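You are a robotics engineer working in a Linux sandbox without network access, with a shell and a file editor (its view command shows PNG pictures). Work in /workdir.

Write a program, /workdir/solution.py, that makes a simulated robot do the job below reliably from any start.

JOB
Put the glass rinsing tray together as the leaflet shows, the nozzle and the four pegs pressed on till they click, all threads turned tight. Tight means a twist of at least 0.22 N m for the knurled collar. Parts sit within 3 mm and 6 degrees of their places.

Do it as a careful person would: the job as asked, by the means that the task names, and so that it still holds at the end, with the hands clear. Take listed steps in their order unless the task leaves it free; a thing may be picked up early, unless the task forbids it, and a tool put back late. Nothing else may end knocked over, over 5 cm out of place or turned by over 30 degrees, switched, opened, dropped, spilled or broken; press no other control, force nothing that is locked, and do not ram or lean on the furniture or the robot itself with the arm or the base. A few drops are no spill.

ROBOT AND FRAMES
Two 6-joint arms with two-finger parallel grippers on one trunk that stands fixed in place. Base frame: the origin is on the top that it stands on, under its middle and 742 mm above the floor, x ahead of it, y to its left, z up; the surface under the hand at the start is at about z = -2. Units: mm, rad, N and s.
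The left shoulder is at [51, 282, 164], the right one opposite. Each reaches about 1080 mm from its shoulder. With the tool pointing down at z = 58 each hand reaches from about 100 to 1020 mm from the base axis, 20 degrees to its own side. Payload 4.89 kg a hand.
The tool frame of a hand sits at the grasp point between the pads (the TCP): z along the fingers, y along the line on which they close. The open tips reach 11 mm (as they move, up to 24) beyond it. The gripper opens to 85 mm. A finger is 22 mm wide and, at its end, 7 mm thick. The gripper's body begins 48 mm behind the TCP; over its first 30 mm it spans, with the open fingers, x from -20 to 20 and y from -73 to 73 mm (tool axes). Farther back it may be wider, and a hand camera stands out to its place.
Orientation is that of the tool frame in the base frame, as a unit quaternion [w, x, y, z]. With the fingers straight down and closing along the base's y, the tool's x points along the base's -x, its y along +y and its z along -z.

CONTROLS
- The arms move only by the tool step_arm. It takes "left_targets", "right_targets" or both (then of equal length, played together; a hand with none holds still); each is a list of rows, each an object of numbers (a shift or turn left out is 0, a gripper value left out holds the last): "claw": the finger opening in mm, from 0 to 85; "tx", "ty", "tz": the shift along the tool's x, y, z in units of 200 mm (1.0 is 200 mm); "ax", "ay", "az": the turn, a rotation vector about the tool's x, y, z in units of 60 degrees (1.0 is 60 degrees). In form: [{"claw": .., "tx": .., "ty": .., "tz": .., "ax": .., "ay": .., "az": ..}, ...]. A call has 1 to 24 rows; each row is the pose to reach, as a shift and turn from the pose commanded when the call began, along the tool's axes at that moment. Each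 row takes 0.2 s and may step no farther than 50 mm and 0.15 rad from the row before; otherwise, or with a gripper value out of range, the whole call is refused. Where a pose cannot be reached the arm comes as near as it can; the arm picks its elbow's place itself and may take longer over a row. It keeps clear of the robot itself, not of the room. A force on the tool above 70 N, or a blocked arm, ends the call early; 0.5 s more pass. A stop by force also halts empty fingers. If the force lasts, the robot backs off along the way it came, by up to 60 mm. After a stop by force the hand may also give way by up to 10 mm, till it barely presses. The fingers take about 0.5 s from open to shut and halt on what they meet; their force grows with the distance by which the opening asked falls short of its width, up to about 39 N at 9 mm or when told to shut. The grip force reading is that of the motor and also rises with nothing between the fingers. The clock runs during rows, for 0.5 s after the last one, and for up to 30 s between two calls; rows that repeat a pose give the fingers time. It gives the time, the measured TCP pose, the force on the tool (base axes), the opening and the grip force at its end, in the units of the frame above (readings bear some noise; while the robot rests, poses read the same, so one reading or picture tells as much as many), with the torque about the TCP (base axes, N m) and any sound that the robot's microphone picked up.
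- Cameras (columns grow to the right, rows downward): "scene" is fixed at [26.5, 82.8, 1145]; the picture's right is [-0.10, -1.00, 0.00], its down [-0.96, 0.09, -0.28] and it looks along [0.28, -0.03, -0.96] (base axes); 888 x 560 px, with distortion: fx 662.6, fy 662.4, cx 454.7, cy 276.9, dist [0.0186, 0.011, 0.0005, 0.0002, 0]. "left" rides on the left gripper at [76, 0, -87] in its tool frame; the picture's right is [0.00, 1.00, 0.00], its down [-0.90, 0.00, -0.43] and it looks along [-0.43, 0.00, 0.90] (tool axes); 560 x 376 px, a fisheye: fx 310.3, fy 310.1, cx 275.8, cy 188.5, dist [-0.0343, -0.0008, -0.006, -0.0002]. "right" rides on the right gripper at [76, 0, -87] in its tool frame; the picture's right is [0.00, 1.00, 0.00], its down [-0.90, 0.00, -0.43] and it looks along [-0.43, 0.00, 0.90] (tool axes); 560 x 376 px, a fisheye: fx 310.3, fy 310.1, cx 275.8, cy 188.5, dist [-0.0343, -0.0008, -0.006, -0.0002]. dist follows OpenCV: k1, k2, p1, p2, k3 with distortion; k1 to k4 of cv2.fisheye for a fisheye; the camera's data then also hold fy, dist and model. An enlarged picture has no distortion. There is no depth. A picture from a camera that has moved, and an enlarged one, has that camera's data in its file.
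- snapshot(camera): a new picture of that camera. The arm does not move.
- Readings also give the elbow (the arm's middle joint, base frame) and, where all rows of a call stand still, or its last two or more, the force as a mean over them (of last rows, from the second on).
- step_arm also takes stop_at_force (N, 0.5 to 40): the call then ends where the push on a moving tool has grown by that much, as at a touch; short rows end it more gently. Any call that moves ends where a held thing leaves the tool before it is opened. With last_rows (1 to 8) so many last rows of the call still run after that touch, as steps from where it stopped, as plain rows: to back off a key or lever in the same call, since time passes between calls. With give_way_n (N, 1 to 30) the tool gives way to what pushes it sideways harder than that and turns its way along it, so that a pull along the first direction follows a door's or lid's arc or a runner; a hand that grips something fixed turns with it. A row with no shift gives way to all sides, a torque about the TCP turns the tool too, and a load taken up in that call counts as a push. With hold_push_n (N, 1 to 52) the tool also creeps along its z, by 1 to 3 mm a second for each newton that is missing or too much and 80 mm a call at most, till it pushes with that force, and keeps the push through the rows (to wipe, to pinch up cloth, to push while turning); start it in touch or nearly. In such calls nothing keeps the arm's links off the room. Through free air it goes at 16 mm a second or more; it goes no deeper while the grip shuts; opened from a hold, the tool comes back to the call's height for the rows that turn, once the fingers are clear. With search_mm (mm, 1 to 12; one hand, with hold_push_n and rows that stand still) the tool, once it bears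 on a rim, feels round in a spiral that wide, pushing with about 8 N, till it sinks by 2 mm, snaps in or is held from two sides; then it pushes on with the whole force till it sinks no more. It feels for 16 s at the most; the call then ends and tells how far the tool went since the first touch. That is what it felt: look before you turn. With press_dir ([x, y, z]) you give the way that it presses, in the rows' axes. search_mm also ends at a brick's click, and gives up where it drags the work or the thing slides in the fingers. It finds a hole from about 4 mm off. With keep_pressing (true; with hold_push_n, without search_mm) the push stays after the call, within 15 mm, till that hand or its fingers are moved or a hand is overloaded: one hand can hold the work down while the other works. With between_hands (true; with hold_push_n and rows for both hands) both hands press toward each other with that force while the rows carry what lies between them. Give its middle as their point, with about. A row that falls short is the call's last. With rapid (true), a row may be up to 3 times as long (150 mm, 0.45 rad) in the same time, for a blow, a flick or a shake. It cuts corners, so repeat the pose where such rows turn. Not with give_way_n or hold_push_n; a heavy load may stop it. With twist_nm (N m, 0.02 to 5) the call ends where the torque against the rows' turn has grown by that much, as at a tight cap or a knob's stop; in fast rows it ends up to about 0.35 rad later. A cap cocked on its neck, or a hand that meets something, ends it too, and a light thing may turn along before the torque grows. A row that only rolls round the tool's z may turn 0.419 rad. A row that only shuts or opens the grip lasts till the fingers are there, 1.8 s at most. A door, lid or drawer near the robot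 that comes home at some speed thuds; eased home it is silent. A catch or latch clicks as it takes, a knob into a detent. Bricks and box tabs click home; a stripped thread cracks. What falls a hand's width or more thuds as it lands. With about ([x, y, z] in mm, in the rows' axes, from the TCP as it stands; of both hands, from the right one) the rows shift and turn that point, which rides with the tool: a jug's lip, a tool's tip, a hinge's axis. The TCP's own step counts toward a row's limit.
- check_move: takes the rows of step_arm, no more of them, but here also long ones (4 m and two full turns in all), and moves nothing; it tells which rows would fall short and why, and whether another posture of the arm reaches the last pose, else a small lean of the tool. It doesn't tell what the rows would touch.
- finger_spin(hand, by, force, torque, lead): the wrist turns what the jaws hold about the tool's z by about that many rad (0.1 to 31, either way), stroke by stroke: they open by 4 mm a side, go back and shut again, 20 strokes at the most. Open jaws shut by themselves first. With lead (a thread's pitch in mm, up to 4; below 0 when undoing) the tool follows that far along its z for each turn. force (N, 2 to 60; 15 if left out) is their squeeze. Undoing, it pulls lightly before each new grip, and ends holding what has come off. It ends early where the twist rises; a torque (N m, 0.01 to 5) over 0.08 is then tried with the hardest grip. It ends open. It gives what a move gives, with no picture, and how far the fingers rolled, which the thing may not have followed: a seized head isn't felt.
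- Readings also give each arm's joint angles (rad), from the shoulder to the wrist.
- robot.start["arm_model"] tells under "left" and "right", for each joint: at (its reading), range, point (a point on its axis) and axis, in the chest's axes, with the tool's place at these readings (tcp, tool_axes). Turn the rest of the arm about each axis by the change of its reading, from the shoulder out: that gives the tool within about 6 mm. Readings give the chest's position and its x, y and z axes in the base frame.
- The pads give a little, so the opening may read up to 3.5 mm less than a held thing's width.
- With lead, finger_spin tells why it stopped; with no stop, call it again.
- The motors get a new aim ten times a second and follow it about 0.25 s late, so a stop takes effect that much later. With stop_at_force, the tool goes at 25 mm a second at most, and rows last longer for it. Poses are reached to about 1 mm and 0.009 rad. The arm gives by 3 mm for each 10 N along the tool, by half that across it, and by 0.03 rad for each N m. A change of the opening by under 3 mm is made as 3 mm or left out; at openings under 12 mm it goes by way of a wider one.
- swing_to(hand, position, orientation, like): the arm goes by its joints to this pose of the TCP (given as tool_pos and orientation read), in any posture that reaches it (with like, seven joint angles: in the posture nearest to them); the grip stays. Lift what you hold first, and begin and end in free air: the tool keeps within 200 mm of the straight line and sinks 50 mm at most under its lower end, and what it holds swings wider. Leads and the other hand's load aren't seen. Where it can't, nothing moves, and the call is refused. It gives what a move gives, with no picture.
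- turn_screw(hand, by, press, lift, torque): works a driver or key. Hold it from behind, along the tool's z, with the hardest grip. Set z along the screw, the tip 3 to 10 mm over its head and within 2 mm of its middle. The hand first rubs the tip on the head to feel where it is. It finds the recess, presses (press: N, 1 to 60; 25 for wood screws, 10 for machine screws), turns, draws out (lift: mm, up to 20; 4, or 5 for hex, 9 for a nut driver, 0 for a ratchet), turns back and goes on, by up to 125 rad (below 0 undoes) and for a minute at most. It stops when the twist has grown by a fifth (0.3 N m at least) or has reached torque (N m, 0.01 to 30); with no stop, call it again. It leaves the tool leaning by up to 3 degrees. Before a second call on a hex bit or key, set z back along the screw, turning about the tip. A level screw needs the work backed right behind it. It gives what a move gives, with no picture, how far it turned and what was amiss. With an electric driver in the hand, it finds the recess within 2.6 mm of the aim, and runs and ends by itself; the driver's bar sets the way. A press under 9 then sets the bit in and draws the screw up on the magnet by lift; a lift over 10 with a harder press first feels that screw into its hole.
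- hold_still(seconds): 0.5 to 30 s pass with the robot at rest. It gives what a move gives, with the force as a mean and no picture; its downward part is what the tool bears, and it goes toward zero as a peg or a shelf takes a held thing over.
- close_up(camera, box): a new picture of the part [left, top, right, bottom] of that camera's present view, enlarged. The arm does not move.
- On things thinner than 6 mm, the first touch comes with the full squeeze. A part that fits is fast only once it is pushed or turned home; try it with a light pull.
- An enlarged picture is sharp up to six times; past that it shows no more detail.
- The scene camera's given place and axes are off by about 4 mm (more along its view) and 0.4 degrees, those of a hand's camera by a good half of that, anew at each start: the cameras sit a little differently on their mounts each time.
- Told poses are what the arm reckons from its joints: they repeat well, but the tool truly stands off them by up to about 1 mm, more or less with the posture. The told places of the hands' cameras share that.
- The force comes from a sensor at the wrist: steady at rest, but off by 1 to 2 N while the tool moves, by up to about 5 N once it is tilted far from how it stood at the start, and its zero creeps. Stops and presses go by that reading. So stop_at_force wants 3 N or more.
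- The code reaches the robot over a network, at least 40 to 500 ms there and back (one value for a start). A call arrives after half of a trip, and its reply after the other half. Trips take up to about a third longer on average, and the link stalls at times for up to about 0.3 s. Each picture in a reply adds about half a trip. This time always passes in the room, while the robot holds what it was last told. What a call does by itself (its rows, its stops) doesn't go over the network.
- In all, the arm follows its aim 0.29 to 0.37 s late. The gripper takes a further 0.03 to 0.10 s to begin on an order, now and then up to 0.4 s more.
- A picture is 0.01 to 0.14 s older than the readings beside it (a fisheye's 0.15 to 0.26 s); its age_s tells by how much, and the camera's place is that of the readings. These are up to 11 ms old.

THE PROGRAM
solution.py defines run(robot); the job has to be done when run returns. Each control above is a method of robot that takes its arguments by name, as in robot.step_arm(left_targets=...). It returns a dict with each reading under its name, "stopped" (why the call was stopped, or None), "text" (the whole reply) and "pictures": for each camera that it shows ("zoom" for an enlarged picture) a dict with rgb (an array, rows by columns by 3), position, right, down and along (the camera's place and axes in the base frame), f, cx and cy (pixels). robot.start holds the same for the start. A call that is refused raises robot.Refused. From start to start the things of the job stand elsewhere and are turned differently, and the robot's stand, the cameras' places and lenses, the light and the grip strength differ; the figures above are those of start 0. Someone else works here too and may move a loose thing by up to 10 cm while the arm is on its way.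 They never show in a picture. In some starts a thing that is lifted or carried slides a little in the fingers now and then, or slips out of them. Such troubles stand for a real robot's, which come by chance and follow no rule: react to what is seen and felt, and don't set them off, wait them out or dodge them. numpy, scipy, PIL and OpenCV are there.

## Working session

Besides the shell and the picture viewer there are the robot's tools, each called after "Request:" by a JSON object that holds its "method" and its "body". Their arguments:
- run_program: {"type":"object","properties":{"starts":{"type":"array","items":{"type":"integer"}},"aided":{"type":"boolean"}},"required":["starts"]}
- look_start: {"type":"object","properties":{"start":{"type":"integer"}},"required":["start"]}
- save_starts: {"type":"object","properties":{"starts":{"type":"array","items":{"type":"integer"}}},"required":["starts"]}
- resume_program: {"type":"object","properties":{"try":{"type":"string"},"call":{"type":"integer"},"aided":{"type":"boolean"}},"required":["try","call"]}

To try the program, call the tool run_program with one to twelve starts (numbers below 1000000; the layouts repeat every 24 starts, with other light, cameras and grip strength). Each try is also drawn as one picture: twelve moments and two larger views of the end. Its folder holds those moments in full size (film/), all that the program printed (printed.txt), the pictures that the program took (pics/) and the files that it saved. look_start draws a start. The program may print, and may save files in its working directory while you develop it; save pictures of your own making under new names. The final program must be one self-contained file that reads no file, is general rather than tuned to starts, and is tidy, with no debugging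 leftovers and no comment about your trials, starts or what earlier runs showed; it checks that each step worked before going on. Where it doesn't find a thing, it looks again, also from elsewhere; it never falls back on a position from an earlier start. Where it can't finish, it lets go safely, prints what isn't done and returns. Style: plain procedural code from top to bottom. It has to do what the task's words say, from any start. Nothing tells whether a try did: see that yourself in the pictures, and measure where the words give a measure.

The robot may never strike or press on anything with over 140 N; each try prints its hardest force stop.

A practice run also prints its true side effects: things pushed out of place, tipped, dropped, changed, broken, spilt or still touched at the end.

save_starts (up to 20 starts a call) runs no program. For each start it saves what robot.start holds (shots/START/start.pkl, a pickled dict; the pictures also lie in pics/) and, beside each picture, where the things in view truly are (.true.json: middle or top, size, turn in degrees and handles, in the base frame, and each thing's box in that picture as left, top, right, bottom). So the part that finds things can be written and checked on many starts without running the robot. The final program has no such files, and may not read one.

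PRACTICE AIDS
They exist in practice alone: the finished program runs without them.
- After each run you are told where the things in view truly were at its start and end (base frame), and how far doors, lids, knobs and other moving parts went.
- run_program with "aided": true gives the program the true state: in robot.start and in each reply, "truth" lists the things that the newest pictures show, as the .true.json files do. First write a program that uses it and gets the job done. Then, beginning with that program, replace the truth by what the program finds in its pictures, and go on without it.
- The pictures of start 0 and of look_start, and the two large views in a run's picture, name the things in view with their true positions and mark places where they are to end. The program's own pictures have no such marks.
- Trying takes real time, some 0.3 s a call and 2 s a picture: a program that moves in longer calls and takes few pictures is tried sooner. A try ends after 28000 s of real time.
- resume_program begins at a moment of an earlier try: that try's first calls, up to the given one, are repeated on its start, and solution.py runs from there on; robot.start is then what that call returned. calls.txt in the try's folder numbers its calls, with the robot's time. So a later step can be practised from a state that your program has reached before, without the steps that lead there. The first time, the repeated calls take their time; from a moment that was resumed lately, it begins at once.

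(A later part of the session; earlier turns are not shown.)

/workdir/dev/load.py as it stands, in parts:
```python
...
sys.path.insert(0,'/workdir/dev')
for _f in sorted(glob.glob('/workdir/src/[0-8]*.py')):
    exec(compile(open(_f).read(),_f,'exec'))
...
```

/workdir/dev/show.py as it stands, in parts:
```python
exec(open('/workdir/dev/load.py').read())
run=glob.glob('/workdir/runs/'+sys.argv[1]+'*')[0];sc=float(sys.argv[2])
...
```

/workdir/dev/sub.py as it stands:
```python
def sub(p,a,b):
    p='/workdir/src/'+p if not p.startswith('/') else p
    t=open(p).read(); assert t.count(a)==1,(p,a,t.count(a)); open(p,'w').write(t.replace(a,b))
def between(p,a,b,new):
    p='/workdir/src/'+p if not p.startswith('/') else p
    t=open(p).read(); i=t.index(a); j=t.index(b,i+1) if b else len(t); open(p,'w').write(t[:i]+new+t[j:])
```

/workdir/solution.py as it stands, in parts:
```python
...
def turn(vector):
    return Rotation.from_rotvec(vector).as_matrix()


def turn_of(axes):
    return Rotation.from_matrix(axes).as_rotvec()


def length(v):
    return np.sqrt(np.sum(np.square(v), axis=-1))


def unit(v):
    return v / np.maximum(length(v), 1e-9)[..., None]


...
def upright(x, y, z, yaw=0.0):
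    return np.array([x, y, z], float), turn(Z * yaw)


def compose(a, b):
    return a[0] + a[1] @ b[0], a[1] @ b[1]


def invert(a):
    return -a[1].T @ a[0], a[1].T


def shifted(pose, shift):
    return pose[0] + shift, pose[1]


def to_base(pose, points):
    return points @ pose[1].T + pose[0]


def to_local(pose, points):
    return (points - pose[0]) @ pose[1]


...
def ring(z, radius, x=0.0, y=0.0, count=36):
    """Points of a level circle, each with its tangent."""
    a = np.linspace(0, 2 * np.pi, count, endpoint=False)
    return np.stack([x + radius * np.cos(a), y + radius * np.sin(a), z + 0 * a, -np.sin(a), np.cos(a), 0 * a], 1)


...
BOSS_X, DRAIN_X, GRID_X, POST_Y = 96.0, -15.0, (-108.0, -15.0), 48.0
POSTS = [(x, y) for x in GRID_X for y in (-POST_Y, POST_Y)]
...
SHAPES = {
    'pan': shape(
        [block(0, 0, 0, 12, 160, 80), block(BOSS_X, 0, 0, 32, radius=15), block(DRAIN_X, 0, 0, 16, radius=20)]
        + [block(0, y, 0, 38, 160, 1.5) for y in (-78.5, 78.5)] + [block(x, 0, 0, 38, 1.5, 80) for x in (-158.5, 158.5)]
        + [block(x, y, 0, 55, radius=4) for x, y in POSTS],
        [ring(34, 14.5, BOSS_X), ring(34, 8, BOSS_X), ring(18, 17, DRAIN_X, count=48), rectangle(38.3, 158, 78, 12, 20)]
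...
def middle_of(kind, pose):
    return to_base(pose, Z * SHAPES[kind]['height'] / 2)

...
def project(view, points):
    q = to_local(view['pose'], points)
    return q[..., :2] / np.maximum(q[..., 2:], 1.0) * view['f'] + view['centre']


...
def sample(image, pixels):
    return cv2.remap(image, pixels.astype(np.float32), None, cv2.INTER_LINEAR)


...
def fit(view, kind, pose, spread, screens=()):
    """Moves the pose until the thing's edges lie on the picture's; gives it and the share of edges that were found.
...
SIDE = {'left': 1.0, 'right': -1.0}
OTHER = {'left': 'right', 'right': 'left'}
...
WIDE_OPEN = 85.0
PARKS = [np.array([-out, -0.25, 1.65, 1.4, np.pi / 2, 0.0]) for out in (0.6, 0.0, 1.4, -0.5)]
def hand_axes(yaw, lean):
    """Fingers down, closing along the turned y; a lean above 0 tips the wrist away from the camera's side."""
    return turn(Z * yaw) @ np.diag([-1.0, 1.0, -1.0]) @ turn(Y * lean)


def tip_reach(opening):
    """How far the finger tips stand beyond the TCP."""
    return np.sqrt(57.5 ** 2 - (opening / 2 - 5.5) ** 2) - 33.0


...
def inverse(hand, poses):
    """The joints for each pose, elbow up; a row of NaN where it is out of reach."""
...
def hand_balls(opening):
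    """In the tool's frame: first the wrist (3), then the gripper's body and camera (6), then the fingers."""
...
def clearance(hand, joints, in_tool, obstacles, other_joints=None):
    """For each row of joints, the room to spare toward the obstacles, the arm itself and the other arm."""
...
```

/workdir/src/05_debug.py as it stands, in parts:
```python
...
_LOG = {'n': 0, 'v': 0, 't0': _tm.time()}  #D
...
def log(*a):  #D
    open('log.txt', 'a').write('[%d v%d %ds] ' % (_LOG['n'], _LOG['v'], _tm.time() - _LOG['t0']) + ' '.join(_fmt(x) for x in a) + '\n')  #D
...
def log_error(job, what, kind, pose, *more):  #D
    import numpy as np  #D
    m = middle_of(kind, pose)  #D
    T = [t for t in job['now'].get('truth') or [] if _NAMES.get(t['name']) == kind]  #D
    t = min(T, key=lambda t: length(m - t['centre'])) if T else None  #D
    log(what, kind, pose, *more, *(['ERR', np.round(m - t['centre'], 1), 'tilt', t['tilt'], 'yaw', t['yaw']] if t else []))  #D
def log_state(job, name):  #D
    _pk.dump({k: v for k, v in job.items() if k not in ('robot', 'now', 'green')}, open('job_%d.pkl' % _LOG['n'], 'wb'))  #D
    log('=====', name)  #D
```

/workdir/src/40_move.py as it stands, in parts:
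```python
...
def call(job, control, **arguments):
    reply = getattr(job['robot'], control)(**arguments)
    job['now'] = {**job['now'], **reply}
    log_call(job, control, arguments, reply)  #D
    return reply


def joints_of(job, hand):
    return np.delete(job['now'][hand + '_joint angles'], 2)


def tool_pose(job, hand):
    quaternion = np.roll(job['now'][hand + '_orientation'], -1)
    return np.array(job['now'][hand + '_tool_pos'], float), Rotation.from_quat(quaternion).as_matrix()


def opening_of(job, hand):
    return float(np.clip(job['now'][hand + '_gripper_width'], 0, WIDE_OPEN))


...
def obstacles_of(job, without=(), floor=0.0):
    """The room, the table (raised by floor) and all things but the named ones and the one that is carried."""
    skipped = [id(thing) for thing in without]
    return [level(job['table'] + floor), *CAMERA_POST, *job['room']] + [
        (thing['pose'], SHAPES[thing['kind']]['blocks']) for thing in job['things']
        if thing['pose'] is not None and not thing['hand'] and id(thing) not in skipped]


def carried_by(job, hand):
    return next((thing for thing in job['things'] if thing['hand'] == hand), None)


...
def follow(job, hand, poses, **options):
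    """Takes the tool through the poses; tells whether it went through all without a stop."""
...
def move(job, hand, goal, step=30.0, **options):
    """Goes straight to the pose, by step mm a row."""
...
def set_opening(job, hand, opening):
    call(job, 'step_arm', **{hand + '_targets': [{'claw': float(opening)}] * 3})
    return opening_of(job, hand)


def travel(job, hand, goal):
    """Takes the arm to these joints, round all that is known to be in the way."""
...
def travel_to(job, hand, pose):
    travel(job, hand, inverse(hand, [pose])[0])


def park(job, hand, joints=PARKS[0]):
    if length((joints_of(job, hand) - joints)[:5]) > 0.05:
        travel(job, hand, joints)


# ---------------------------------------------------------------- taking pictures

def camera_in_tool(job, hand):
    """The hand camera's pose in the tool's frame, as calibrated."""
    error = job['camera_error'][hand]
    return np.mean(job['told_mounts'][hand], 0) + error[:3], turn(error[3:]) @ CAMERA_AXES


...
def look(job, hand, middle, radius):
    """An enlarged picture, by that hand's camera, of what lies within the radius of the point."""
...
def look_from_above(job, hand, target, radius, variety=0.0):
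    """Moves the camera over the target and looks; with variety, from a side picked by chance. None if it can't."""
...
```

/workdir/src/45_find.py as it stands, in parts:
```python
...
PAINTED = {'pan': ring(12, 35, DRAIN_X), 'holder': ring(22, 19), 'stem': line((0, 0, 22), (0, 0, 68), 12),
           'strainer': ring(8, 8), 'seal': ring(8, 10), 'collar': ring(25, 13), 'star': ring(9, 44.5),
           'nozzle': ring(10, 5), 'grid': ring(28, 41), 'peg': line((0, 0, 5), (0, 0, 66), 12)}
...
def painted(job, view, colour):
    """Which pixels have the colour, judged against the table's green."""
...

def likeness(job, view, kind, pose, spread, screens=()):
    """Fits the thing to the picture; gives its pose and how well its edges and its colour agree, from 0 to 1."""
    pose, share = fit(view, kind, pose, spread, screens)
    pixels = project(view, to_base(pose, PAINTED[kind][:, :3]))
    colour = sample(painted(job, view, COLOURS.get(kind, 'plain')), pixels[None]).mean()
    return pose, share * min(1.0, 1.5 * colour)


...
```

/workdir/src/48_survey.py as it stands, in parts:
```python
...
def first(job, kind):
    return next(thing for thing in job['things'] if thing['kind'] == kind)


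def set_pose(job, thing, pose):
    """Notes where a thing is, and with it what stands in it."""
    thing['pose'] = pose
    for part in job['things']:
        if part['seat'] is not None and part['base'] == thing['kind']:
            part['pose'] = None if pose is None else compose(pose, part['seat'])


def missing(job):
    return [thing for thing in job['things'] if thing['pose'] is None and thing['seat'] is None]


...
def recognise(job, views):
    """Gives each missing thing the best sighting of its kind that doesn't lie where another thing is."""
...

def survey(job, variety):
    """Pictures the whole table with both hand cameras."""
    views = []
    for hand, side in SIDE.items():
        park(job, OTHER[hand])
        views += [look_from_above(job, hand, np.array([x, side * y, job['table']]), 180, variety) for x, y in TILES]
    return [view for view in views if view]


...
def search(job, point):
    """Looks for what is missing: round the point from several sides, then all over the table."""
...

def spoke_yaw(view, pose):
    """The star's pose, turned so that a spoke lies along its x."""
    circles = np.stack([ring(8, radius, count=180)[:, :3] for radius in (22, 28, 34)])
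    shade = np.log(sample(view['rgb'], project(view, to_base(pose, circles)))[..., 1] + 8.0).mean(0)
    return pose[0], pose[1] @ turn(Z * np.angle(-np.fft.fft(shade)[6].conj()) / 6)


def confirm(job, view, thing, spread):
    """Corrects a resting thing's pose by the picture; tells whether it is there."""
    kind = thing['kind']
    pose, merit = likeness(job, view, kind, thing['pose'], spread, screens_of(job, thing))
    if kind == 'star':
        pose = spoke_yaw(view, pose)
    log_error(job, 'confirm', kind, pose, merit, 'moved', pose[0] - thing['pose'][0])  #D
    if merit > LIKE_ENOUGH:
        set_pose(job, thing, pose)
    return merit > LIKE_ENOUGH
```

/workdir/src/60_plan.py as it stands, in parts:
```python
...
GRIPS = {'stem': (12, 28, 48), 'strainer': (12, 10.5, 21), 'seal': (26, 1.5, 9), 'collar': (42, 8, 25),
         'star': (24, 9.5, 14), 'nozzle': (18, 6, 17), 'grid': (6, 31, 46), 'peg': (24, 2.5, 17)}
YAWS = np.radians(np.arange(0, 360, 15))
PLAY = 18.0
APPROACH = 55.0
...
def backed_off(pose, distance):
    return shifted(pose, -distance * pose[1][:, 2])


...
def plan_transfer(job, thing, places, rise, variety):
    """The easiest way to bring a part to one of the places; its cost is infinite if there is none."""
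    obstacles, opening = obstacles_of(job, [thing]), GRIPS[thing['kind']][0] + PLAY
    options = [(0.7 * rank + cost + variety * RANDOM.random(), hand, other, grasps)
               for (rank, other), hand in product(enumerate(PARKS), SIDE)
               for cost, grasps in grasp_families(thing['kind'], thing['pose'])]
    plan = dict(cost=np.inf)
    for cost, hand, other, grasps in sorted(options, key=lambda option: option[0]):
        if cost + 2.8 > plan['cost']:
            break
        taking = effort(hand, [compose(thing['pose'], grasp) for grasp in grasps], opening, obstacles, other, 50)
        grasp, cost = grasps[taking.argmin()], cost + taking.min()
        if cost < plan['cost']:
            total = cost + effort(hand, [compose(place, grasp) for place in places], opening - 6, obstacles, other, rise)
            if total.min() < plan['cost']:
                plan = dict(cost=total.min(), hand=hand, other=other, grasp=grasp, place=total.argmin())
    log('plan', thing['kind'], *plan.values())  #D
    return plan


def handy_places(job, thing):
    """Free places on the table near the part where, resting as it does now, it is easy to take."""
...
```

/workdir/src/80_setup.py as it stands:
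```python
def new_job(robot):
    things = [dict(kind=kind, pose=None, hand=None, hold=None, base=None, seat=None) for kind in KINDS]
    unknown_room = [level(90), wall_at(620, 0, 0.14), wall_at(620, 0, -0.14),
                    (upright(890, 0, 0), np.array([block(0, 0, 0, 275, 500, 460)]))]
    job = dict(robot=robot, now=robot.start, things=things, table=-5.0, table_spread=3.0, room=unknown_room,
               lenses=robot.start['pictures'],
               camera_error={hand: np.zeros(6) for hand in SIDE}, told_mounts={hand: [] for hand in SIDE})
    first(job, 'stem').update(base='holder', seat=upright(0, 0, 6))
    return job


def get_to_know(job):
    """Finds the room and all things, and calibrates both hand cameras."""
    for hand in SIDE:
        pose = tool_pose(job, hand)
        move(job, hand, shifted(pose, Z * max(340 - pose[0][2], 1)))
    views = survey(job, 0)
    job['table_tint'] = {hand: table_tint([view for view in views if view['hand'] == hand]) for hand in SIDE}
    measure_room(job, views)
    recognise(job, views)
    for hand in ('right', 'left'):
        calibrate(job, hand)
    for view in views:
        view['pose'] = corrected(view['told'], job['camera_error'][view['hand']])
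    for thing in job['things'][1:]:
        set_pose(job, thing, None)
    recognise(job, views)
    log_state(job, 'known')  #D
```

View /workdir/v/a.png

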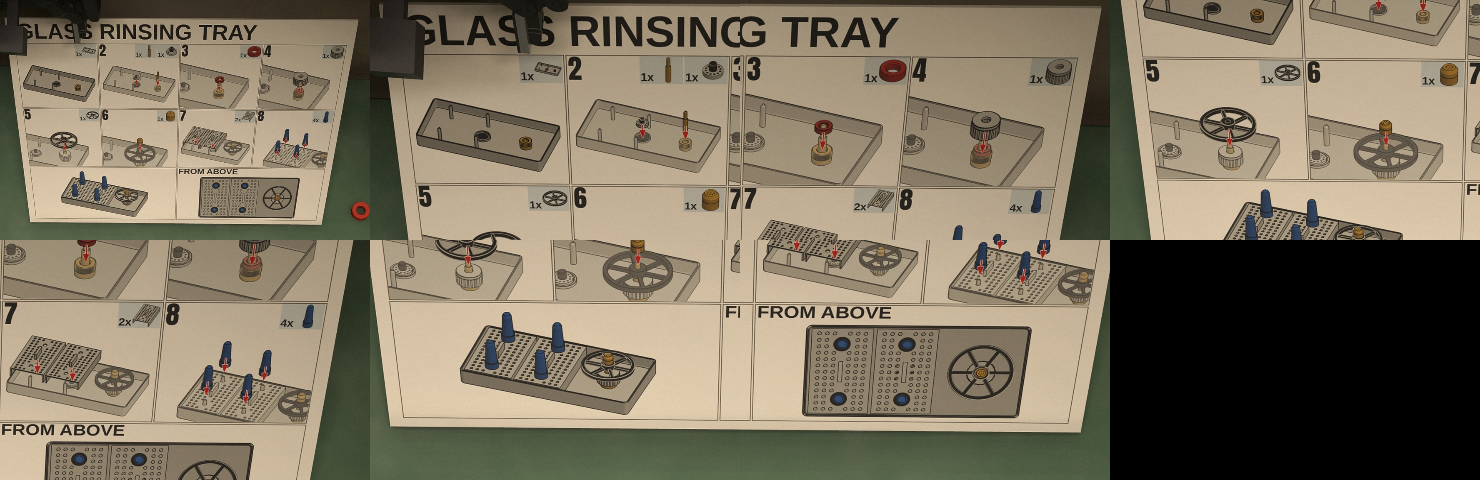

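```bash
cd /workdir && cat > /tmp/e.py <<'E'
import sys; sys.path.insert(0,'/workdir/dev')
from sub import *
sub('40_move.py',"    job['now'] = {**job['now'], **reply}\n","    job['now'] = {**job['now'], **reply}\n    job['clicks'] += any(sound in str(reply.get('heard')) for sound in ('snap', 'click'))\n")
sub('40_move.py',"""        travel(job, hand, joints)

""","""        travel(job, hand, joints)


def make_room(job, hand, rest=PARKS[0]):
    \"\"\"Parks the other arm, and first this one if it is in the way.\"\"\"
    if clearance(OTHER[hand], rest[None], hand_balls(WIDE_OPEN), [], joints_of(job, hand)) < 15:
        park(job, hand)
    park(job, OTHER[hand], rest)

""")
between('48_survey.py','def spoke_yaw','def confirm','')
sub('48_survey.py',"""    if kind == 'star':
        pose = spoke_yaw(view, pose)
""","")
sub('45_find.py','def likeness(','''def spoke_yaw(view, pose):
    """The star's pose, turned so that a spoke lies along its x."""
    circles = np.stack([ring(8, radius, count=180)[:, :3] for radius in (22, 28, 34)])
    shade = np.log(sample(view['rgb'], project(view, to_base(pose, circles)))[..., 1] + 8.0).mean(0)
    return pose[0], pose[1] @ turn(Z * np.angle(-np.fft.fft(shade)[6].conj()) / 6)


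def likeness(''')
sub('45_find.py',"    return pose, share * min(1.0, 1.5 * colour)","    return spoke_yaw(view, pose) if kind == 'star' else pose, share * min(1.0, 1.5 * colour)")
sub('60_plan.py',"plan = dict(cost=total.min(), hand=hand, other=other, grasp=grasp, place=total.argmin())","plan = dict(cost=total.min(), hand=hand, other=other, grasp=grasp, place=places[total.argmin()], thing=thing)")
sub('60_plan.py',"*plan.values())  #D","*list(plan.values())[:4])  #D")
sub('80_setup.py',"lenses=robot.start['pictures'],","lenses=robot.start['pictures'], clicks=0, known=False, lost_at=np.array([350.0, 0, 0]),")
sub('80_setup.py',"def get_to_know(job):","def get_to_know(job, variety):")
sub('80_setup.py',"survey(job, 0)","survey(job, variety)")
sub('80_setup.py',"""    recognise(job, views)
    for hand in ('right'""","""    for thing in job['things']:
        set_pose(job, thing, None)
    recognise(job, views)
    if first(job, 'pan')['pose'] is None:
        raise RuntimeError('the pan was not found')
    for hand in ('right'""")
sub('80_setup.py',"    log_state(job, 'known')","    job['known'] = True\n    log_state(job, 'known')")
E
python3 /tmp/e.py
cat > src/70_handle.py <<'E'


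# ---------------------------------------------------------------- taking a part and setting it down

def spread_of(thing, shift):
    """How unsure a resting thing's pose is, if it may be off by about this shift."""
    turnable = thing['kind'] in ('pan', 'holder', 'grid') or abs(thing['pose'][1][2, 2]) < 0.9
    return shift, shift, 0.5 * (thing['kind'] == 'pan'), 0, 0, turnable * 0.6 * shift / SHAPES[thing['kind']]['size']


def stand_of(job, thing):
    return first(job, 'holder') if thing['base'] == 'holder' else thing


def check_from_above(job, hand, thing):
    """Makes sure that a thing is still where it was, and looks for it if not; tells whether it was there."""
    middle = middle_of(thing['kind'], thing['pose'])
    view = look_from_above(job, hand, middle, 130)
    if not view or confirm(job, view, thing, spread_of(thing, 3)):
        return True
    set_pose(job, thing, None)
    search(job, middle)
    return False


def held_pose(job, thing):
    return compose(tool_pose(job, thing['hand']), thing['hold'])


def is_gripped(job, thing):
    """The opening tells whether a hard part is in the fingers; the soft seal has to be seen there."""
    hand, kind = thing['hand'], thing['kind']
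    if kind == 'seal':
        pose = held_pose(job, thing)
        view = look(job, hand, pose[0], 50)
        share = sample(painted(job, view, 'red'), project(view, to_base(pose, PAINTED[kind][:, :3]))[None]).mean()
        log('seal share', share)  #D
        return share > 0.2
    return -4.5 < opening_of(job, hand) - GRIPS[kind][0] < 3


def check_grip(job, thing):
    if not is_gripped(job, thing):
        raise RuntimeError('the %s is not in the fingers' % thing['kind'])


def take(job, plan):
    """Goes to the part, aims by a last close look, grips it and lifts it."""
    hand, thing = plan['hand'], plan['thing']
    kind, stand = thing['kind'], stand_of(job, thing)
    width = GRIPS[kind][0]
    set_opening(job, hand, width + PLAY)
    travel_to(job, hand, backed_off(compose(thing['pose'], plan['grasp']), APPROACH))
    view = look(job, hand, middle_of(kind, thing['pose']), SHAPES[kind]['size'] + 30)
    if not confirm(job, view, stand, spread_of(stand, 2)):
        raise RuntimeError('the %s is no longer where it was' % kind)
    goal = compose(thing['pose'], plan['grasp'])
    move(job, hand, backed_off(goal, APPROACH - 10))
    if not move(job, hand, goal, step=5, stop_at_force=8) and length(tool_pose(job, hand)[0] - goal[0]) > 2.5:
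        raise RuntimeError('the fingers met something on their way to the %s' % kind)
    set_opening(job, hand, width - 3 if kind == 'seal' else max(width - 12, 0))
    position, axes = compose(invert(tool_pose(job, hand)), thing['pose'])
    thing.update(hand=hand, hold=(position * [1, 0, 1], axes))
    move(job, hand, shifted(tool_pose(job, hand), 50 * Z), step=12)
    check_grip(job, thing)


def measure_hold(job, thing):
    """Looks how the part sits in the fingers, and notes it if it has slid."""
    kind, hold = thing['kind'], thing['hold']
    view = look(job, thing['hand'], middle_of(kind, held_pose(job, thing)), SHAPES[kind]['size'] + 25)
    back = invert(tool_pose(job, thing['hand']))
    screens = [(compose(back, pose), blocks) for pose, blocks in view['screens']]
    inside = dict(view, pose=compose(back, view['pose']), screens=screens)
    _, as_it_was = fit(inside, kind, hold, (0.3, 0.3, 0.3, 0.003, 0.003, 0.003))
    slid, share = max((fit(inside, kind, hold, (shift, 0.3, shift, 0.005, spin, 0.005))
                       for shift, spin in ((1.5, 0.01), (4, 0.01), (4, 0.1))), key=lambda result: result[1])
    log_error(job, 'held', kind, held_pose(job, thing), as_it_was)  #D
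    log_error(job, 'slid', kind, compose(invert(back), slid), share, slid[0] - hold[0], np.degrees(turn_of(slid[1] @ hold[1].T)))  #D
    if share > max(as_it_was + 0.1, 0.45):
        thing['hold'] = slid


def lower(job, thing, place, rise):
    """Lowers the carried part toward the place, from that far above it, until it bears."""
    hand, goal = thing['hand'], compose(place, invert(thing['hold']))
    move(job, hand, shifted(goal, Z * (rise + 12)))
    follow(job, hand, [shifted(goal, Z * up) for up in np.arange(rise + 10, -8, -2.0)], stop_at_force=5)


def let_go(job, thing, rise):
    hand = thing['hand']
    thing.update(pose=held_pose(job, thing), hand=None)
    set_opening(job, hand, GRIPS[thing['kind']][0] + PLAY - 6)
    move(job, hand, shifted(tool_pose(job, hand), Z * rise), step=15)


def put_down(job, thing, place):
    travel_to(job, thing['hand'], shifted(compose(place, invert(thing['hold'])), 50 * Z))
    lower(job, thing, place, 18)
    let_go(job, thing, 70)
    thing['pose'] = place


# ---------------------------------------------------------------- building a part in

# The heights in the pan of a part's foot where it meets its hole or pin, and between which it rests before it is fastened.
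FITS = {'stem': (34, 9.5, 14.5), 'strainer': (18, 9.5, 14.5), 'seal': (85, 25, 70), 'collar': (85, 20, 32),
        'star': (85, 55.5, 62), 'nozzle': (85, 70, 82.5), 'grid': (55, 9.5, 14.5), 'peg': (55, 37, 51)}
PUSHES = (18, 30, 42, 52)
TIGHT = 0.33


def height_in_pan(job, point):
    return to_local(first(job, 'pan')['pose'], point)[2]


def push(job, hand, force, seconds=1.6):
    """Presses straight down; the arm gives more along the tool than across it, so it has to aim a little along it."""
    down = unit(-tool_pose(job, hand)[1][2] * [0.7, 0.7, 1])
    call(job, 'step_arm', **{hand + '_targets': [{}] * round(5 * seconds)}, hold_push_n=force, press_dir=down.tolist())


def aim_at_seat(job, hand, seat):
    """Corrects the pan's pose by a close look at the seat, or at the grid under it; tells whether the pan is there."""
    pan = first(job, 'pan')
    view = look(job, hand, to_base(pan['pose'], np.r_[seat[0][:2], 45]), 100)
    for grid in job['things']:
        if grid['kind'] == 'grid' and grid['base'] == 'pan' and abs(grid['seat'][0][0] - seat[0][0]) < 10:
            seen = confirm(job, view, grid, spread_of(grid, 1.5))
            set_pose(job, pan, compose(grid['pose'], invert(grid['seat'])))
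            return seen
    return confirm(job, view, pan, spread_of(pan, 1.5))


def hover(job, hand, seat, goal, rise):
    """Brings the tool that far over the goal, a pose in the pan's frame, and makes sure of the pan's place."""
    pan = first(job, 'pan')
    travel_to(job, hand, shifted(compose(pan['pose'], goal), Z * rise))
    if not aim_at_seat(job, hand, seat):
        rest = joints_of(job, OTHER[hand])
        make_room(job, OTHER[hand])
        check_from_above(job, OTHER[hand], pan)
        make_room(job, hand, rest)
        travel_to(job, hand, shifted(compose(pan['pose'], goal), Z * rise))
        aim_at_seat(job, hand, seat)


def insert(job, thing, seat):
    """Sets the carried part on its seat, feeling for the way in if need be, and presses it on if it is one that clicks."""
    hand, kind, pan, clicks = thing['hand'], thing['kind'], first(job, 'pan'), job['clicks']
    entry, lowest, highest = FITS[kind]
    rise = entry - seat[0][2]
    for _ in range(3):
        hover(job, hand, seat, compose(seat, invert(thing['hold'])), rise + 25)
        check_grip(job, thing)
        measure_hold(job, thing)
        lower(job, thing, compose(pan['pose'], seat), rise)
        log('lowered', kind, to_local(pan['pose'], held_pose(job, thing)[0]))  #D
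        if height_in_pan(job, held_pose(job, thing)[0]) > highest:
            check_grip(job, thing)
            call(job, 'step_arm', **{hand + '_targets': [{}] * 5}, hold_push_n=10, search_mm=4,
                 press_dir=(-tool_pose(job, hand)[1][2]).tolist())
            push(job, hand, 2, 0.8)
            log('felt', kind, to_local(pan['pose'], held_pose(job, thing)[0]))  #D
        if lowest < height_in_pan(job, held_pose(job, thing)[0]) < highest:
            break
        move(job, hand, shifted(compose(compose(pan['pose'], seat), invert(thing['hold'])), Z * (rise + 25)), step=8)
    else:
        raise RuntimeError('the %s does not go on its seat' % kind)
    if kind in ('nozzle', 'peg'):
        for force in PUSHES[:3]:
            if job['clicks'] == clicks:
                push(job, hand, force)
                log('pushed', kind, force, to_local(pan['pose'], held_pose(job, thing)[0]))  #D
        push(job, hand, 2)
    thing.update(base='pan', seat=seat, fast=job['clicks'] > clicks if kind in ('nozzle', 'peg') else kind not in ('seal', 'collar'))
    let_go(job, thing, entry + 60 - height_in_pan(job, held_pose(job, thing)[0]))
    set_pose(job, pan, pan['pose'])


def come_over(job, thing, tip, opening, sweep):
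    """Brings an empty hand over a built-in part, fingers down, where it can turn clockwise by as much of the sweep as may be.

    Gives the hand, its pose with the finger tips at that height in the pan, and the sweep that is free.
    """
    pan = first(job, 'pan')
    goals = [(np.r_[thing['seat'][0][:2], tip + tip_reach(opening)], hand_axes(-yaw, 0)) for yaw in YAWS]
    poses = [compose(pan['pose'], goal) for goal in goals]
    rise, obstacles, options = max(105 - tip, 30), obstacles_of(job, [thing, first(job, 'stem')]), []
    for hand in SIDE:
        free = np.min([clearance(hand, inverse(hand, [shifted(pose, Z * up) for pose in poses]), hand_balls(opening),
                                 obstacles, PARKS[0]) for up in (0, rise / 2, rise)], 0) > 3
        ways = length(inverse(hand, poses) - joints_of(job, hand))
        options += [(min(sweep, YAWS[np.roll(free, -i).argmin() - 1]), -ways[i], hand, i) for i in np.flatnonzero(free)]
    if not options:
        raise RuntimeError('no hand can get over the %s' % thing['kind'])
    sweep, _, hand, i = max(options)
    make_room(job, hand)
    set_opening(job, hand, opening)
    hover(job, hand, thing['seat'], goals[i], rise)
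    goal = compose(pan['pose'], goals[i])
    move(job, hand, shifted(goal, Z * (rise - 10)))
    return hand, goal, sweep


def press_home(job, thing):
    """Presses a part down with the finger tips: the seal on both sides of the stem, the others on their tops."""
    kind, clicks = thing['kind'], job['clicks']
    top = thing['seat'][0][2] + SHAPES[kind]['height']
    hand, goal, _ = come_over(job, thing, top, 16.5 if kind == 'seal' else 0, 0)
    above = tool_pose(job, hand)
    if move(job, hand, shifted(goal, -6 * Z), step=3, stop_at_force=4):
        thing.update(base=None, seat=None, pose=None)
        job['lost_at'] = goal[0]
        raise RuntimeError('the %s is not on its seat' % kind)
    for force in PUSHES:
        push(job, hand, force, 3)
        short = tool_pose(job, hand)[0][2] - goal[0][2]
        log('pressed', kind, force, tool_pose(job, hand)[0] - goal[0])  #D
        if job['clicks'] > clicks or kind == 'seal' and short < 0.7:
            break
    push(job, hand, 2)
    move(job, hand, shifted(above, 15 * Z), step=12)
    if job['clicks'] == clicks and short > 2:
        raise RuntimeError('the %s does not go home' % kind)
    thing['fast'] = True


def twist(job, hand, angle, rows, **options):
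    """Turns the hand about its fingers, clockwise above 0; tells whether something stopped it."""
    targets = [{'az': part * 3 / np.pi} for part in np.linspace(0, angle, rows + 1)[1:].tolist()]
    return bool(call(job, 'step_arm', **{hand + '_targets': targets}, **options)['stopped'])


def tighten(job, thing):
    """Screws the collar down stroke by stroke, bearing on it so that the pan stays put, until the twist is there."""
    width = GRIPS['collar'][0]
    hand, start, sweep = come_over(job, thing, 36, width + 14, 2.4)
    move(job, hand, start, step=5, stop_at_force=8)
    log_state(job, 'at collar')  #D
    for _ in range(40):
        set_opening(job, hand, width - 12)
        stopped = twist(job, hand, sweep, int(sweep / 0.12) + 1, twist_nm=0.12)
        if stopped:
            log_state(job, 'snug')  #D
            for k in range(14):
                twist(job, hand, 0.05, 3, hold_push_n=12)
                if abs(job['now'][hand + '_torque'][2]) > TIGHT: break
            push(job, hand, 2)
        set_opening(job, hand, width + 14)
        if stopped:
            break
        move(job, hand, start)
    move(job, hand, shifted(tool_pose(job, hand), 75 * Z), step=15)
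    thing['fast'] = True
E
cat > src/90_run.py <<'E'


# ---------------------------------------------------------------- the job

# The parts in the leaflet's order, each with its seat in the pan.
STEPS = ([('stem', BOSS_X, 0, 12), ('strainer', DRAIN_X, 0, 12), ('seal', BOSS_X, 0, 34), ('collar', BOSS_X, 0, 23),
          ('star', BOSS_X, 0, 58.5), ('nozzle', BOSS_X, 0, 72.7)]
         + [('grid', x, 0, 12) for x in GRID_X] + [('peg', x, y, 40) for x, y in POSTS])


def plan_step(job, kind, spot, variety):
    """Picks a part and the way to bring it to the seat; if all lie badly, the way to lay one down in a better place."""
    pan = first(job, 'pan')
    loose = [thing for thing in job['things'] if thing['kind'] == kind and thing['base'] != 'pan']
    places = [compose(pan['pose'], upright(*spot, yaw)) for yaw in YAWS[::{'grid': 12, 'star': 4}.get(kind, 1)]]
    plans = [plan_transfer(job, thing, places, FITS[kind][0] + 25 - spot[2], variety) for thing in loose]
    plan = min(plans, key=lambda plan: plan['cost'])
    if plan['cost'] > (7 + variety if kind == 'peg' else 30):
        detours = [plan_transfer(job, thing, handy_places(job, thing), 40, variety) for thing in loose]
        detour = min(detours, key=lambda plan: plan['cost'])
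        if np.isfinite(detour['cost']):
            return dict(detour, seat=None)
    if np.isinf(plan['cost']):
        raise RuntimeError('no hand can bring the %s' % kind)
    return dict(plan, seat=compose(invert(pan['pose']), plan['place']))


def bring(job, kind, spot, variety):
    """Finds a part of this kind and sets it on the seat; gives the part."""
    for _ in range(6):
        if missing(job):
            search(job, job['lost_at'])
        plan = plan_step(job, kind, spot, variety)
        hand, thing = plan['hand'], plan['thing']
        make_room(job, hand, plan['other'])
        set_opening(job, hand, WIDE_OPEN)
        if check_from_above(job, hand, first(job, 'pan')) and check_from_above(job, hand, stand_of(job, thing)):
            take(job, plan)
            if plan['seat'] is not None:
                insert(job, thing, plan['seat'])
                return thing
            put_down(job, thing, plan['place'])
    raise RuntimeError('the %s could not be taken' % kind)


def build_in(job, kind, spot, variety):
    seated = [thing for thing in job['things']
              if thing['kind'] == kind and thing['base'] == 'pan' and length(thing['seat'][0] - spot) < 10]
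    thing = seated[0] if seated else bring(job, kind, spot, variety)
    if kind == 'collar':
        tighten(job, thing)
    elif not thing['fast']:
        press_home(job, thing)
    hand = min(SIDE, key=lambda hand: length(tool_pose(job, hand)[0] - thing['pose'][0]))
    set_opening(job, hand, WIDE_OPEN)
    pan = first(job, 'pan')
    check_from_above(job, hand, pan)
    view = look(job, hand, middle_of(kind, thing['pose']), SHAPES[kind]['size'] + 30)
    if confirm(job, view, thing, spread_of(thing, 1)) and kind == 'grid':
        thing['seat'] = compose(invert(pan['pose']), thing['pose'])
    log_error(job, 'BUILT', kind, compose(pan['pose'], upright(*spot)))  #D
    log_state(job, 'built ' + kind)  #D


def recover(job):
    """After something went wrong: lifts both hands clear, and puts back what they still hold."""
    for hand in SIDE:
        thing, pose = carried_by(job, hand), tool_pose(job, hand)
        if thing and not is_gripped(job, thing):
            thing.update(hand=None, pose=None, base=None, seat=None)
            job['lost_at'] = pose[0]
        if not carried_by(job, hand) and job['now'][hand + '_finger_force'] > 5:
            set_opening(job, hand, min(opening_of(job, hand) + 14, WIDE_OPEN))
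        move(job, hand, shifted(pose, Z * max(job['table'] + 150 - pose[0][2], 10)), step=12)
    for hand in SIDE:
        thing = carried_by(job, hand)
        if thing:
            make_room(job, hand)
            put_down(job, thing, thing['pose'])


def run(robot):
    job = new_job(robot)
    job = load_job(robot) or job  #D
    steps, failures = list(STEPS), 0
    steps = steps[sum(t['base'] == 'pan' and t['fast'] for t in job['things']):_LAST_STEP]  #D
    while steps and failures < 8:
        kind, *spot = steps[0]
        try:
            if failures:
                recover(job)
            if not job['known']:
                get_to_know(job, 3 * failures)
            build_in(job, kind, spot, failures)
            steps, failures = steps[1:], 0
        except (RuntimeError, robot.Refused) as trouble:
            print('At the %s: %s' % (kind, trouble))
            log('TROUBLE', kind, trouble)  #D
            log_state(job, 'trouble')  #D
            failures += 1
            if failures > _MOST_FAILURES: break  #D
    for hand in SIDE:
        park(job, hand)
    if steps:
        print('Not done: ' + ', '.join(step[0] for step in steps))
E
cat >> src/05_debug.py <<'E'
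_RESUME, _LAST_STEP, _MOST_FAILURES = None, 12, 2  #D
def load_job(robot):  #D
    import glob  #D
    if _RESUME:  #D
        job = _pk.load(open('/workdir/runs/%s/job_%d.pkl' % _RESUME, 'rb'))  #D
        job.update(robot=robot, now=robot.start); _LOG['n'] = _RESUME[1]  #D
        return job  #D
E
cat > dev/build.py <<'E'
"""build.py dev|final [main.py] [resume=RUN:CALL] [last=N] [fails=N]"""
import glob,sys,re
mode=sys.argv[1]
opt=dict(a.split('=') for a in sys.argv[2:] if '=' in a)
files=sorted(glob.glob('/workdir/src/[0-8]*.py'))
main=([a for a in sys.argv[2:] if '=' not in a] or ['/workdir/src/90_run.py'])
t=''.join(open(f).read() for f in files+main)
r=opt.get('resume')
t=t.replace('_MOST_FAILURES = None, 12, 2','_MOST_FAILURES = %r, %s, %s'%((r.split(':')[0],int(r.split(':')[1])) if r else None,opt.get('last',12),opt.get('fails',2)))
if mode=='final':
    t=''.join(l for l in t.splitlines(True) if not l.rstrip().endswith('#D'))
compile(t,'s','exec')
open('/workdir/solution.py','w').write(t)
print(len(t.splitlines()),'lines')
E
sed -i "s/base=None, seat=None) for kind in KINDS/base=None, seat=None, fast=False) for kind in KINDS/" src/80_setup.py
python3 dev/build.py dev; python3 -m pyflakes solution.py 2>&1 | head
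```

```text
1433 lines
python3.13: No module named pyflakes
```

Request:
{"method": "run_program", "body": {"starts": [5,2,9], "aided": true}}

```text
start 5: the program ran to its end; ended at 1095 s after 628 calls; force stops 0; side effects: none; picture: runs/016_start5/film.png
truly, at the start (base frame, mm): rinser pan middle [258.0, 49.0, 19.0], turned -15.0 degrees; drain strainer middle [470.0, 116.0, 2.0], turned -15.0 degrees; valve stem middle [410.0, -438.0, 34.0], turned -100.0 degrees; red seal middle [169.0, -109.0, -4.0], turned 139.0 degrees; black rinser star middle [349.0, -184.0, -2.0], turned 25.0 degrees; drip grid middle [310.0, 251.0, 14.0], turned -81.0 degrees; drip grid middle [315.0, 421.0, 14.0], turned 41.0 degrees; knurled collar middle [542.0, -283.0, 4.0], turned -84.0 degrees; spray nozzle middle [448.0, 386.0, 2.0], turned 165.0 degrees; blue glass peg middle [360.0, -313.0, 1.0], turned 42.0 degrees; blue glass peg middle [225.0, -237.0, 1.0], turned 32.0 degrees; blue glass peg middle [470.0, -283.0, 1.0], turned -137.0 degrees; blue glass peg middle [520.0, -412.0, 1.0], turned 22.0 degrees; leaflet middle [618.0, -8.0, 124.0], turned -88.0 degrees; stem holder middle [410.0, -438.0, 2.0], turned -100.0 degrees
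truly, at the end (base frame, mm): rinser pan middle [258.0, 49.0, 19.0], turned -15.0 degrees; drain strainer middle [243.0, 52.0, 14.0], turned -45.0 degrees; valve stem middle [350.0, 24.0, 40.0], turned -33.0 degrees; red seal middle [350.0, 24.0, 30.0], turned 164.0 degrees; black rinser star middle [350.0, 24.0, 57.0], turned 45.0 degrees; drip grid middle [154.0, 77.0, 26.0], turned 164.0 degrees; drip grid middle [243.0, 53.0, 26.0], turned -16.0 degrees; knurled collar middle [350.0, 23.0, 27.0], turned -44.0 degrees; spray nozzle middle [350.0, 24.0, 75.0], turned 116.0 degrees; blue glass peg middle [166.0, 124.0, 67.0], turned -77.0 degrees; blue glass peg middle [257.0, 102.0, 69.0], turned 151.0 degrees; blue glass peg middle [231.0, 7.0, 67.0], turned 134.0 degrees; blue glass peg middle [141.0, 31.0, 67.0], turned -150.0 degrees; stem holder middle [410.0, -438.0, 2.0], turned -100.0 degrees
At the stem: the stem is no longer where it was

start 2: the program ran to its end; ended at 1080 s after 590 calls; force stops 0; side effects: none; picture: runs/016_start2/film.png
truly, at the start (base frame, mm): rinser pan middle [248.0, -12.0, 18.0], turned -85.0 degrees; drain strainer middle [428.0, 396.0, 1.0], turned 109.0 degrees; valve stem middle [218.0, -450.0, 33.0], turned -96.0 degrees; black rinser star middle [213.0, -277.0, -3.0], turned 167.0 degrees; drip grid middle [260.0, 239.0, 13.0], turned -106.0 degrees; drip grid middle [268.0, 423.0, 13.0], turned 54.0 degrees; knurled collar middle [301.0, -382.0, 3.0], turned 37.0 degrees; spray nozzle middle [380.0, -62.0, 1.0], turned 88.0 degrees; blue glass peg middle [494.0, -369.0, 0.0], turned -173.0 degrees; blue glass peg middle [468.0, -258.0, 0.0], turned 123.0 degrees; blue glass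 peg middle [438.0, -473.0, 0.0], turned 170.0 degrees; blue glass peg middle [369.0, -245.0, 0.0], turned -95.0 degrees; leaflet middle [532.0, 63.0, 123.0], turned -74.0 degrees
truly, at the end (base frame, mm): rinser pan middle [248.0, -12.0, 18.0], turned -85.0 degrees; drain strainer middle [246.0, 4.0, 13.0], turned 45.0 degrees; valve stem middle [256.0, -108.0, 39.0], turned -85.0 degrees; black rinser star middle [256.0, -108.0, 56.0], turned -145.0 degrees; drip grid middle [239.0, 96.0, 25.0], turned -85.0 degrees; drip grid middle [247.0, 3.0, 25.0], turned -84.0 degrees; knurled collar middle [256.0, -108.0, 26.0], turned 102.0 degrees; spray nozzle middle [256.0, -108.0, 74.0], turned 79.0 degrees; blue glass peg middle [190.0, 91.0, 66.0], turned -100.0 degrees; blue glass peg middle [294.0, 7.0, 66.0], turned -130.0 degrees; blue glass peg middle [286.0, 100.0, 66.0], turned -137.0 degrees; blue glass peg middle [198.0, -1.0, 66.0], turned -70.0 degrees

start 9: the program ran to its end; ended at 1048 s after 613 calls; force stops 0; side effects: none; picture: runs/016_start9/film.png
truly, at the start (base frame, mm): rinser pan middle [253.0, 21.0, 26.0], turned -168.0 degrees; drain strainer middle [384.0, 224.0, 9.0], turned -85.0 degrees; valve stem middle [291.0, -404.0, 41.0], turned -88.0 degrees; black rinser star middle [525.0, -314.0, 5.0], turned -164.0 degrees; drip grid middle [119.0, 230.0, 21.0], turned -33.0 degrees; drip grid middle [310.0, 391.0, 21.0], turned -30.0 degrees; knurled collar middle [149.0, -179.0, 11.0], turned -47.0 degrees; spray nozzle middle [238.0, 266.0, 9.0], turned 17.0 degrees; blue glass peg middle [235.0, -203.0, 8.0], turned -110.0 degrees; blue glass peg middle [433.0, -121.0, 8.0], turned 91.0 degrees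; blue glass peg middle [402.0, -334.0, 8.0], turned -20.0 degrees; blue glass peg middle [389.0, -214.0, 8.0], turned -38.0 degrees; leaflet middle [604.0, -2.0, 131.0], turned -88.0 degrees; stem holder middle [291.0, -404.0, 9.0], turned -88.0 degrees
truly, at the end (base frame, mm): rinser pan middle [252.0, 22.0, 26.0], turned -168.0 degrees; drain strainer middle [267.0, 24.0, 21.0], turned -118.0 degrees; black rinser star middle [159.0, 3.0, 64.0], turned -106.0 degrees; drip grid middle [266.0, 24.0, 33.0], turned 12.0 degrees; drip grid middle [358.0, 43.0, 33.0], turned -168.0 degrees; knurled collar middle [158.0, 2.0, 35.0], turned -55.0 degrees; spray nozzle middle [159.0, 3.0, 83.0], turned 20.0 degrees; blue glass peg middle [258.0, 74.0, 75.0], turned 158.0 degrees; blue glass peg middle [277.0, -22.0, 74.0], turned -154.0 degrees; blue glass peg middle [348.0, 91.0, 75.0], turned 174.0 degrees; blue glass peg middle [368.0, -3.0, 74.0], turned -138.0 degrees; stem holder middle [291.0, -404.0, 9.0], turned -88.0 degrees
```

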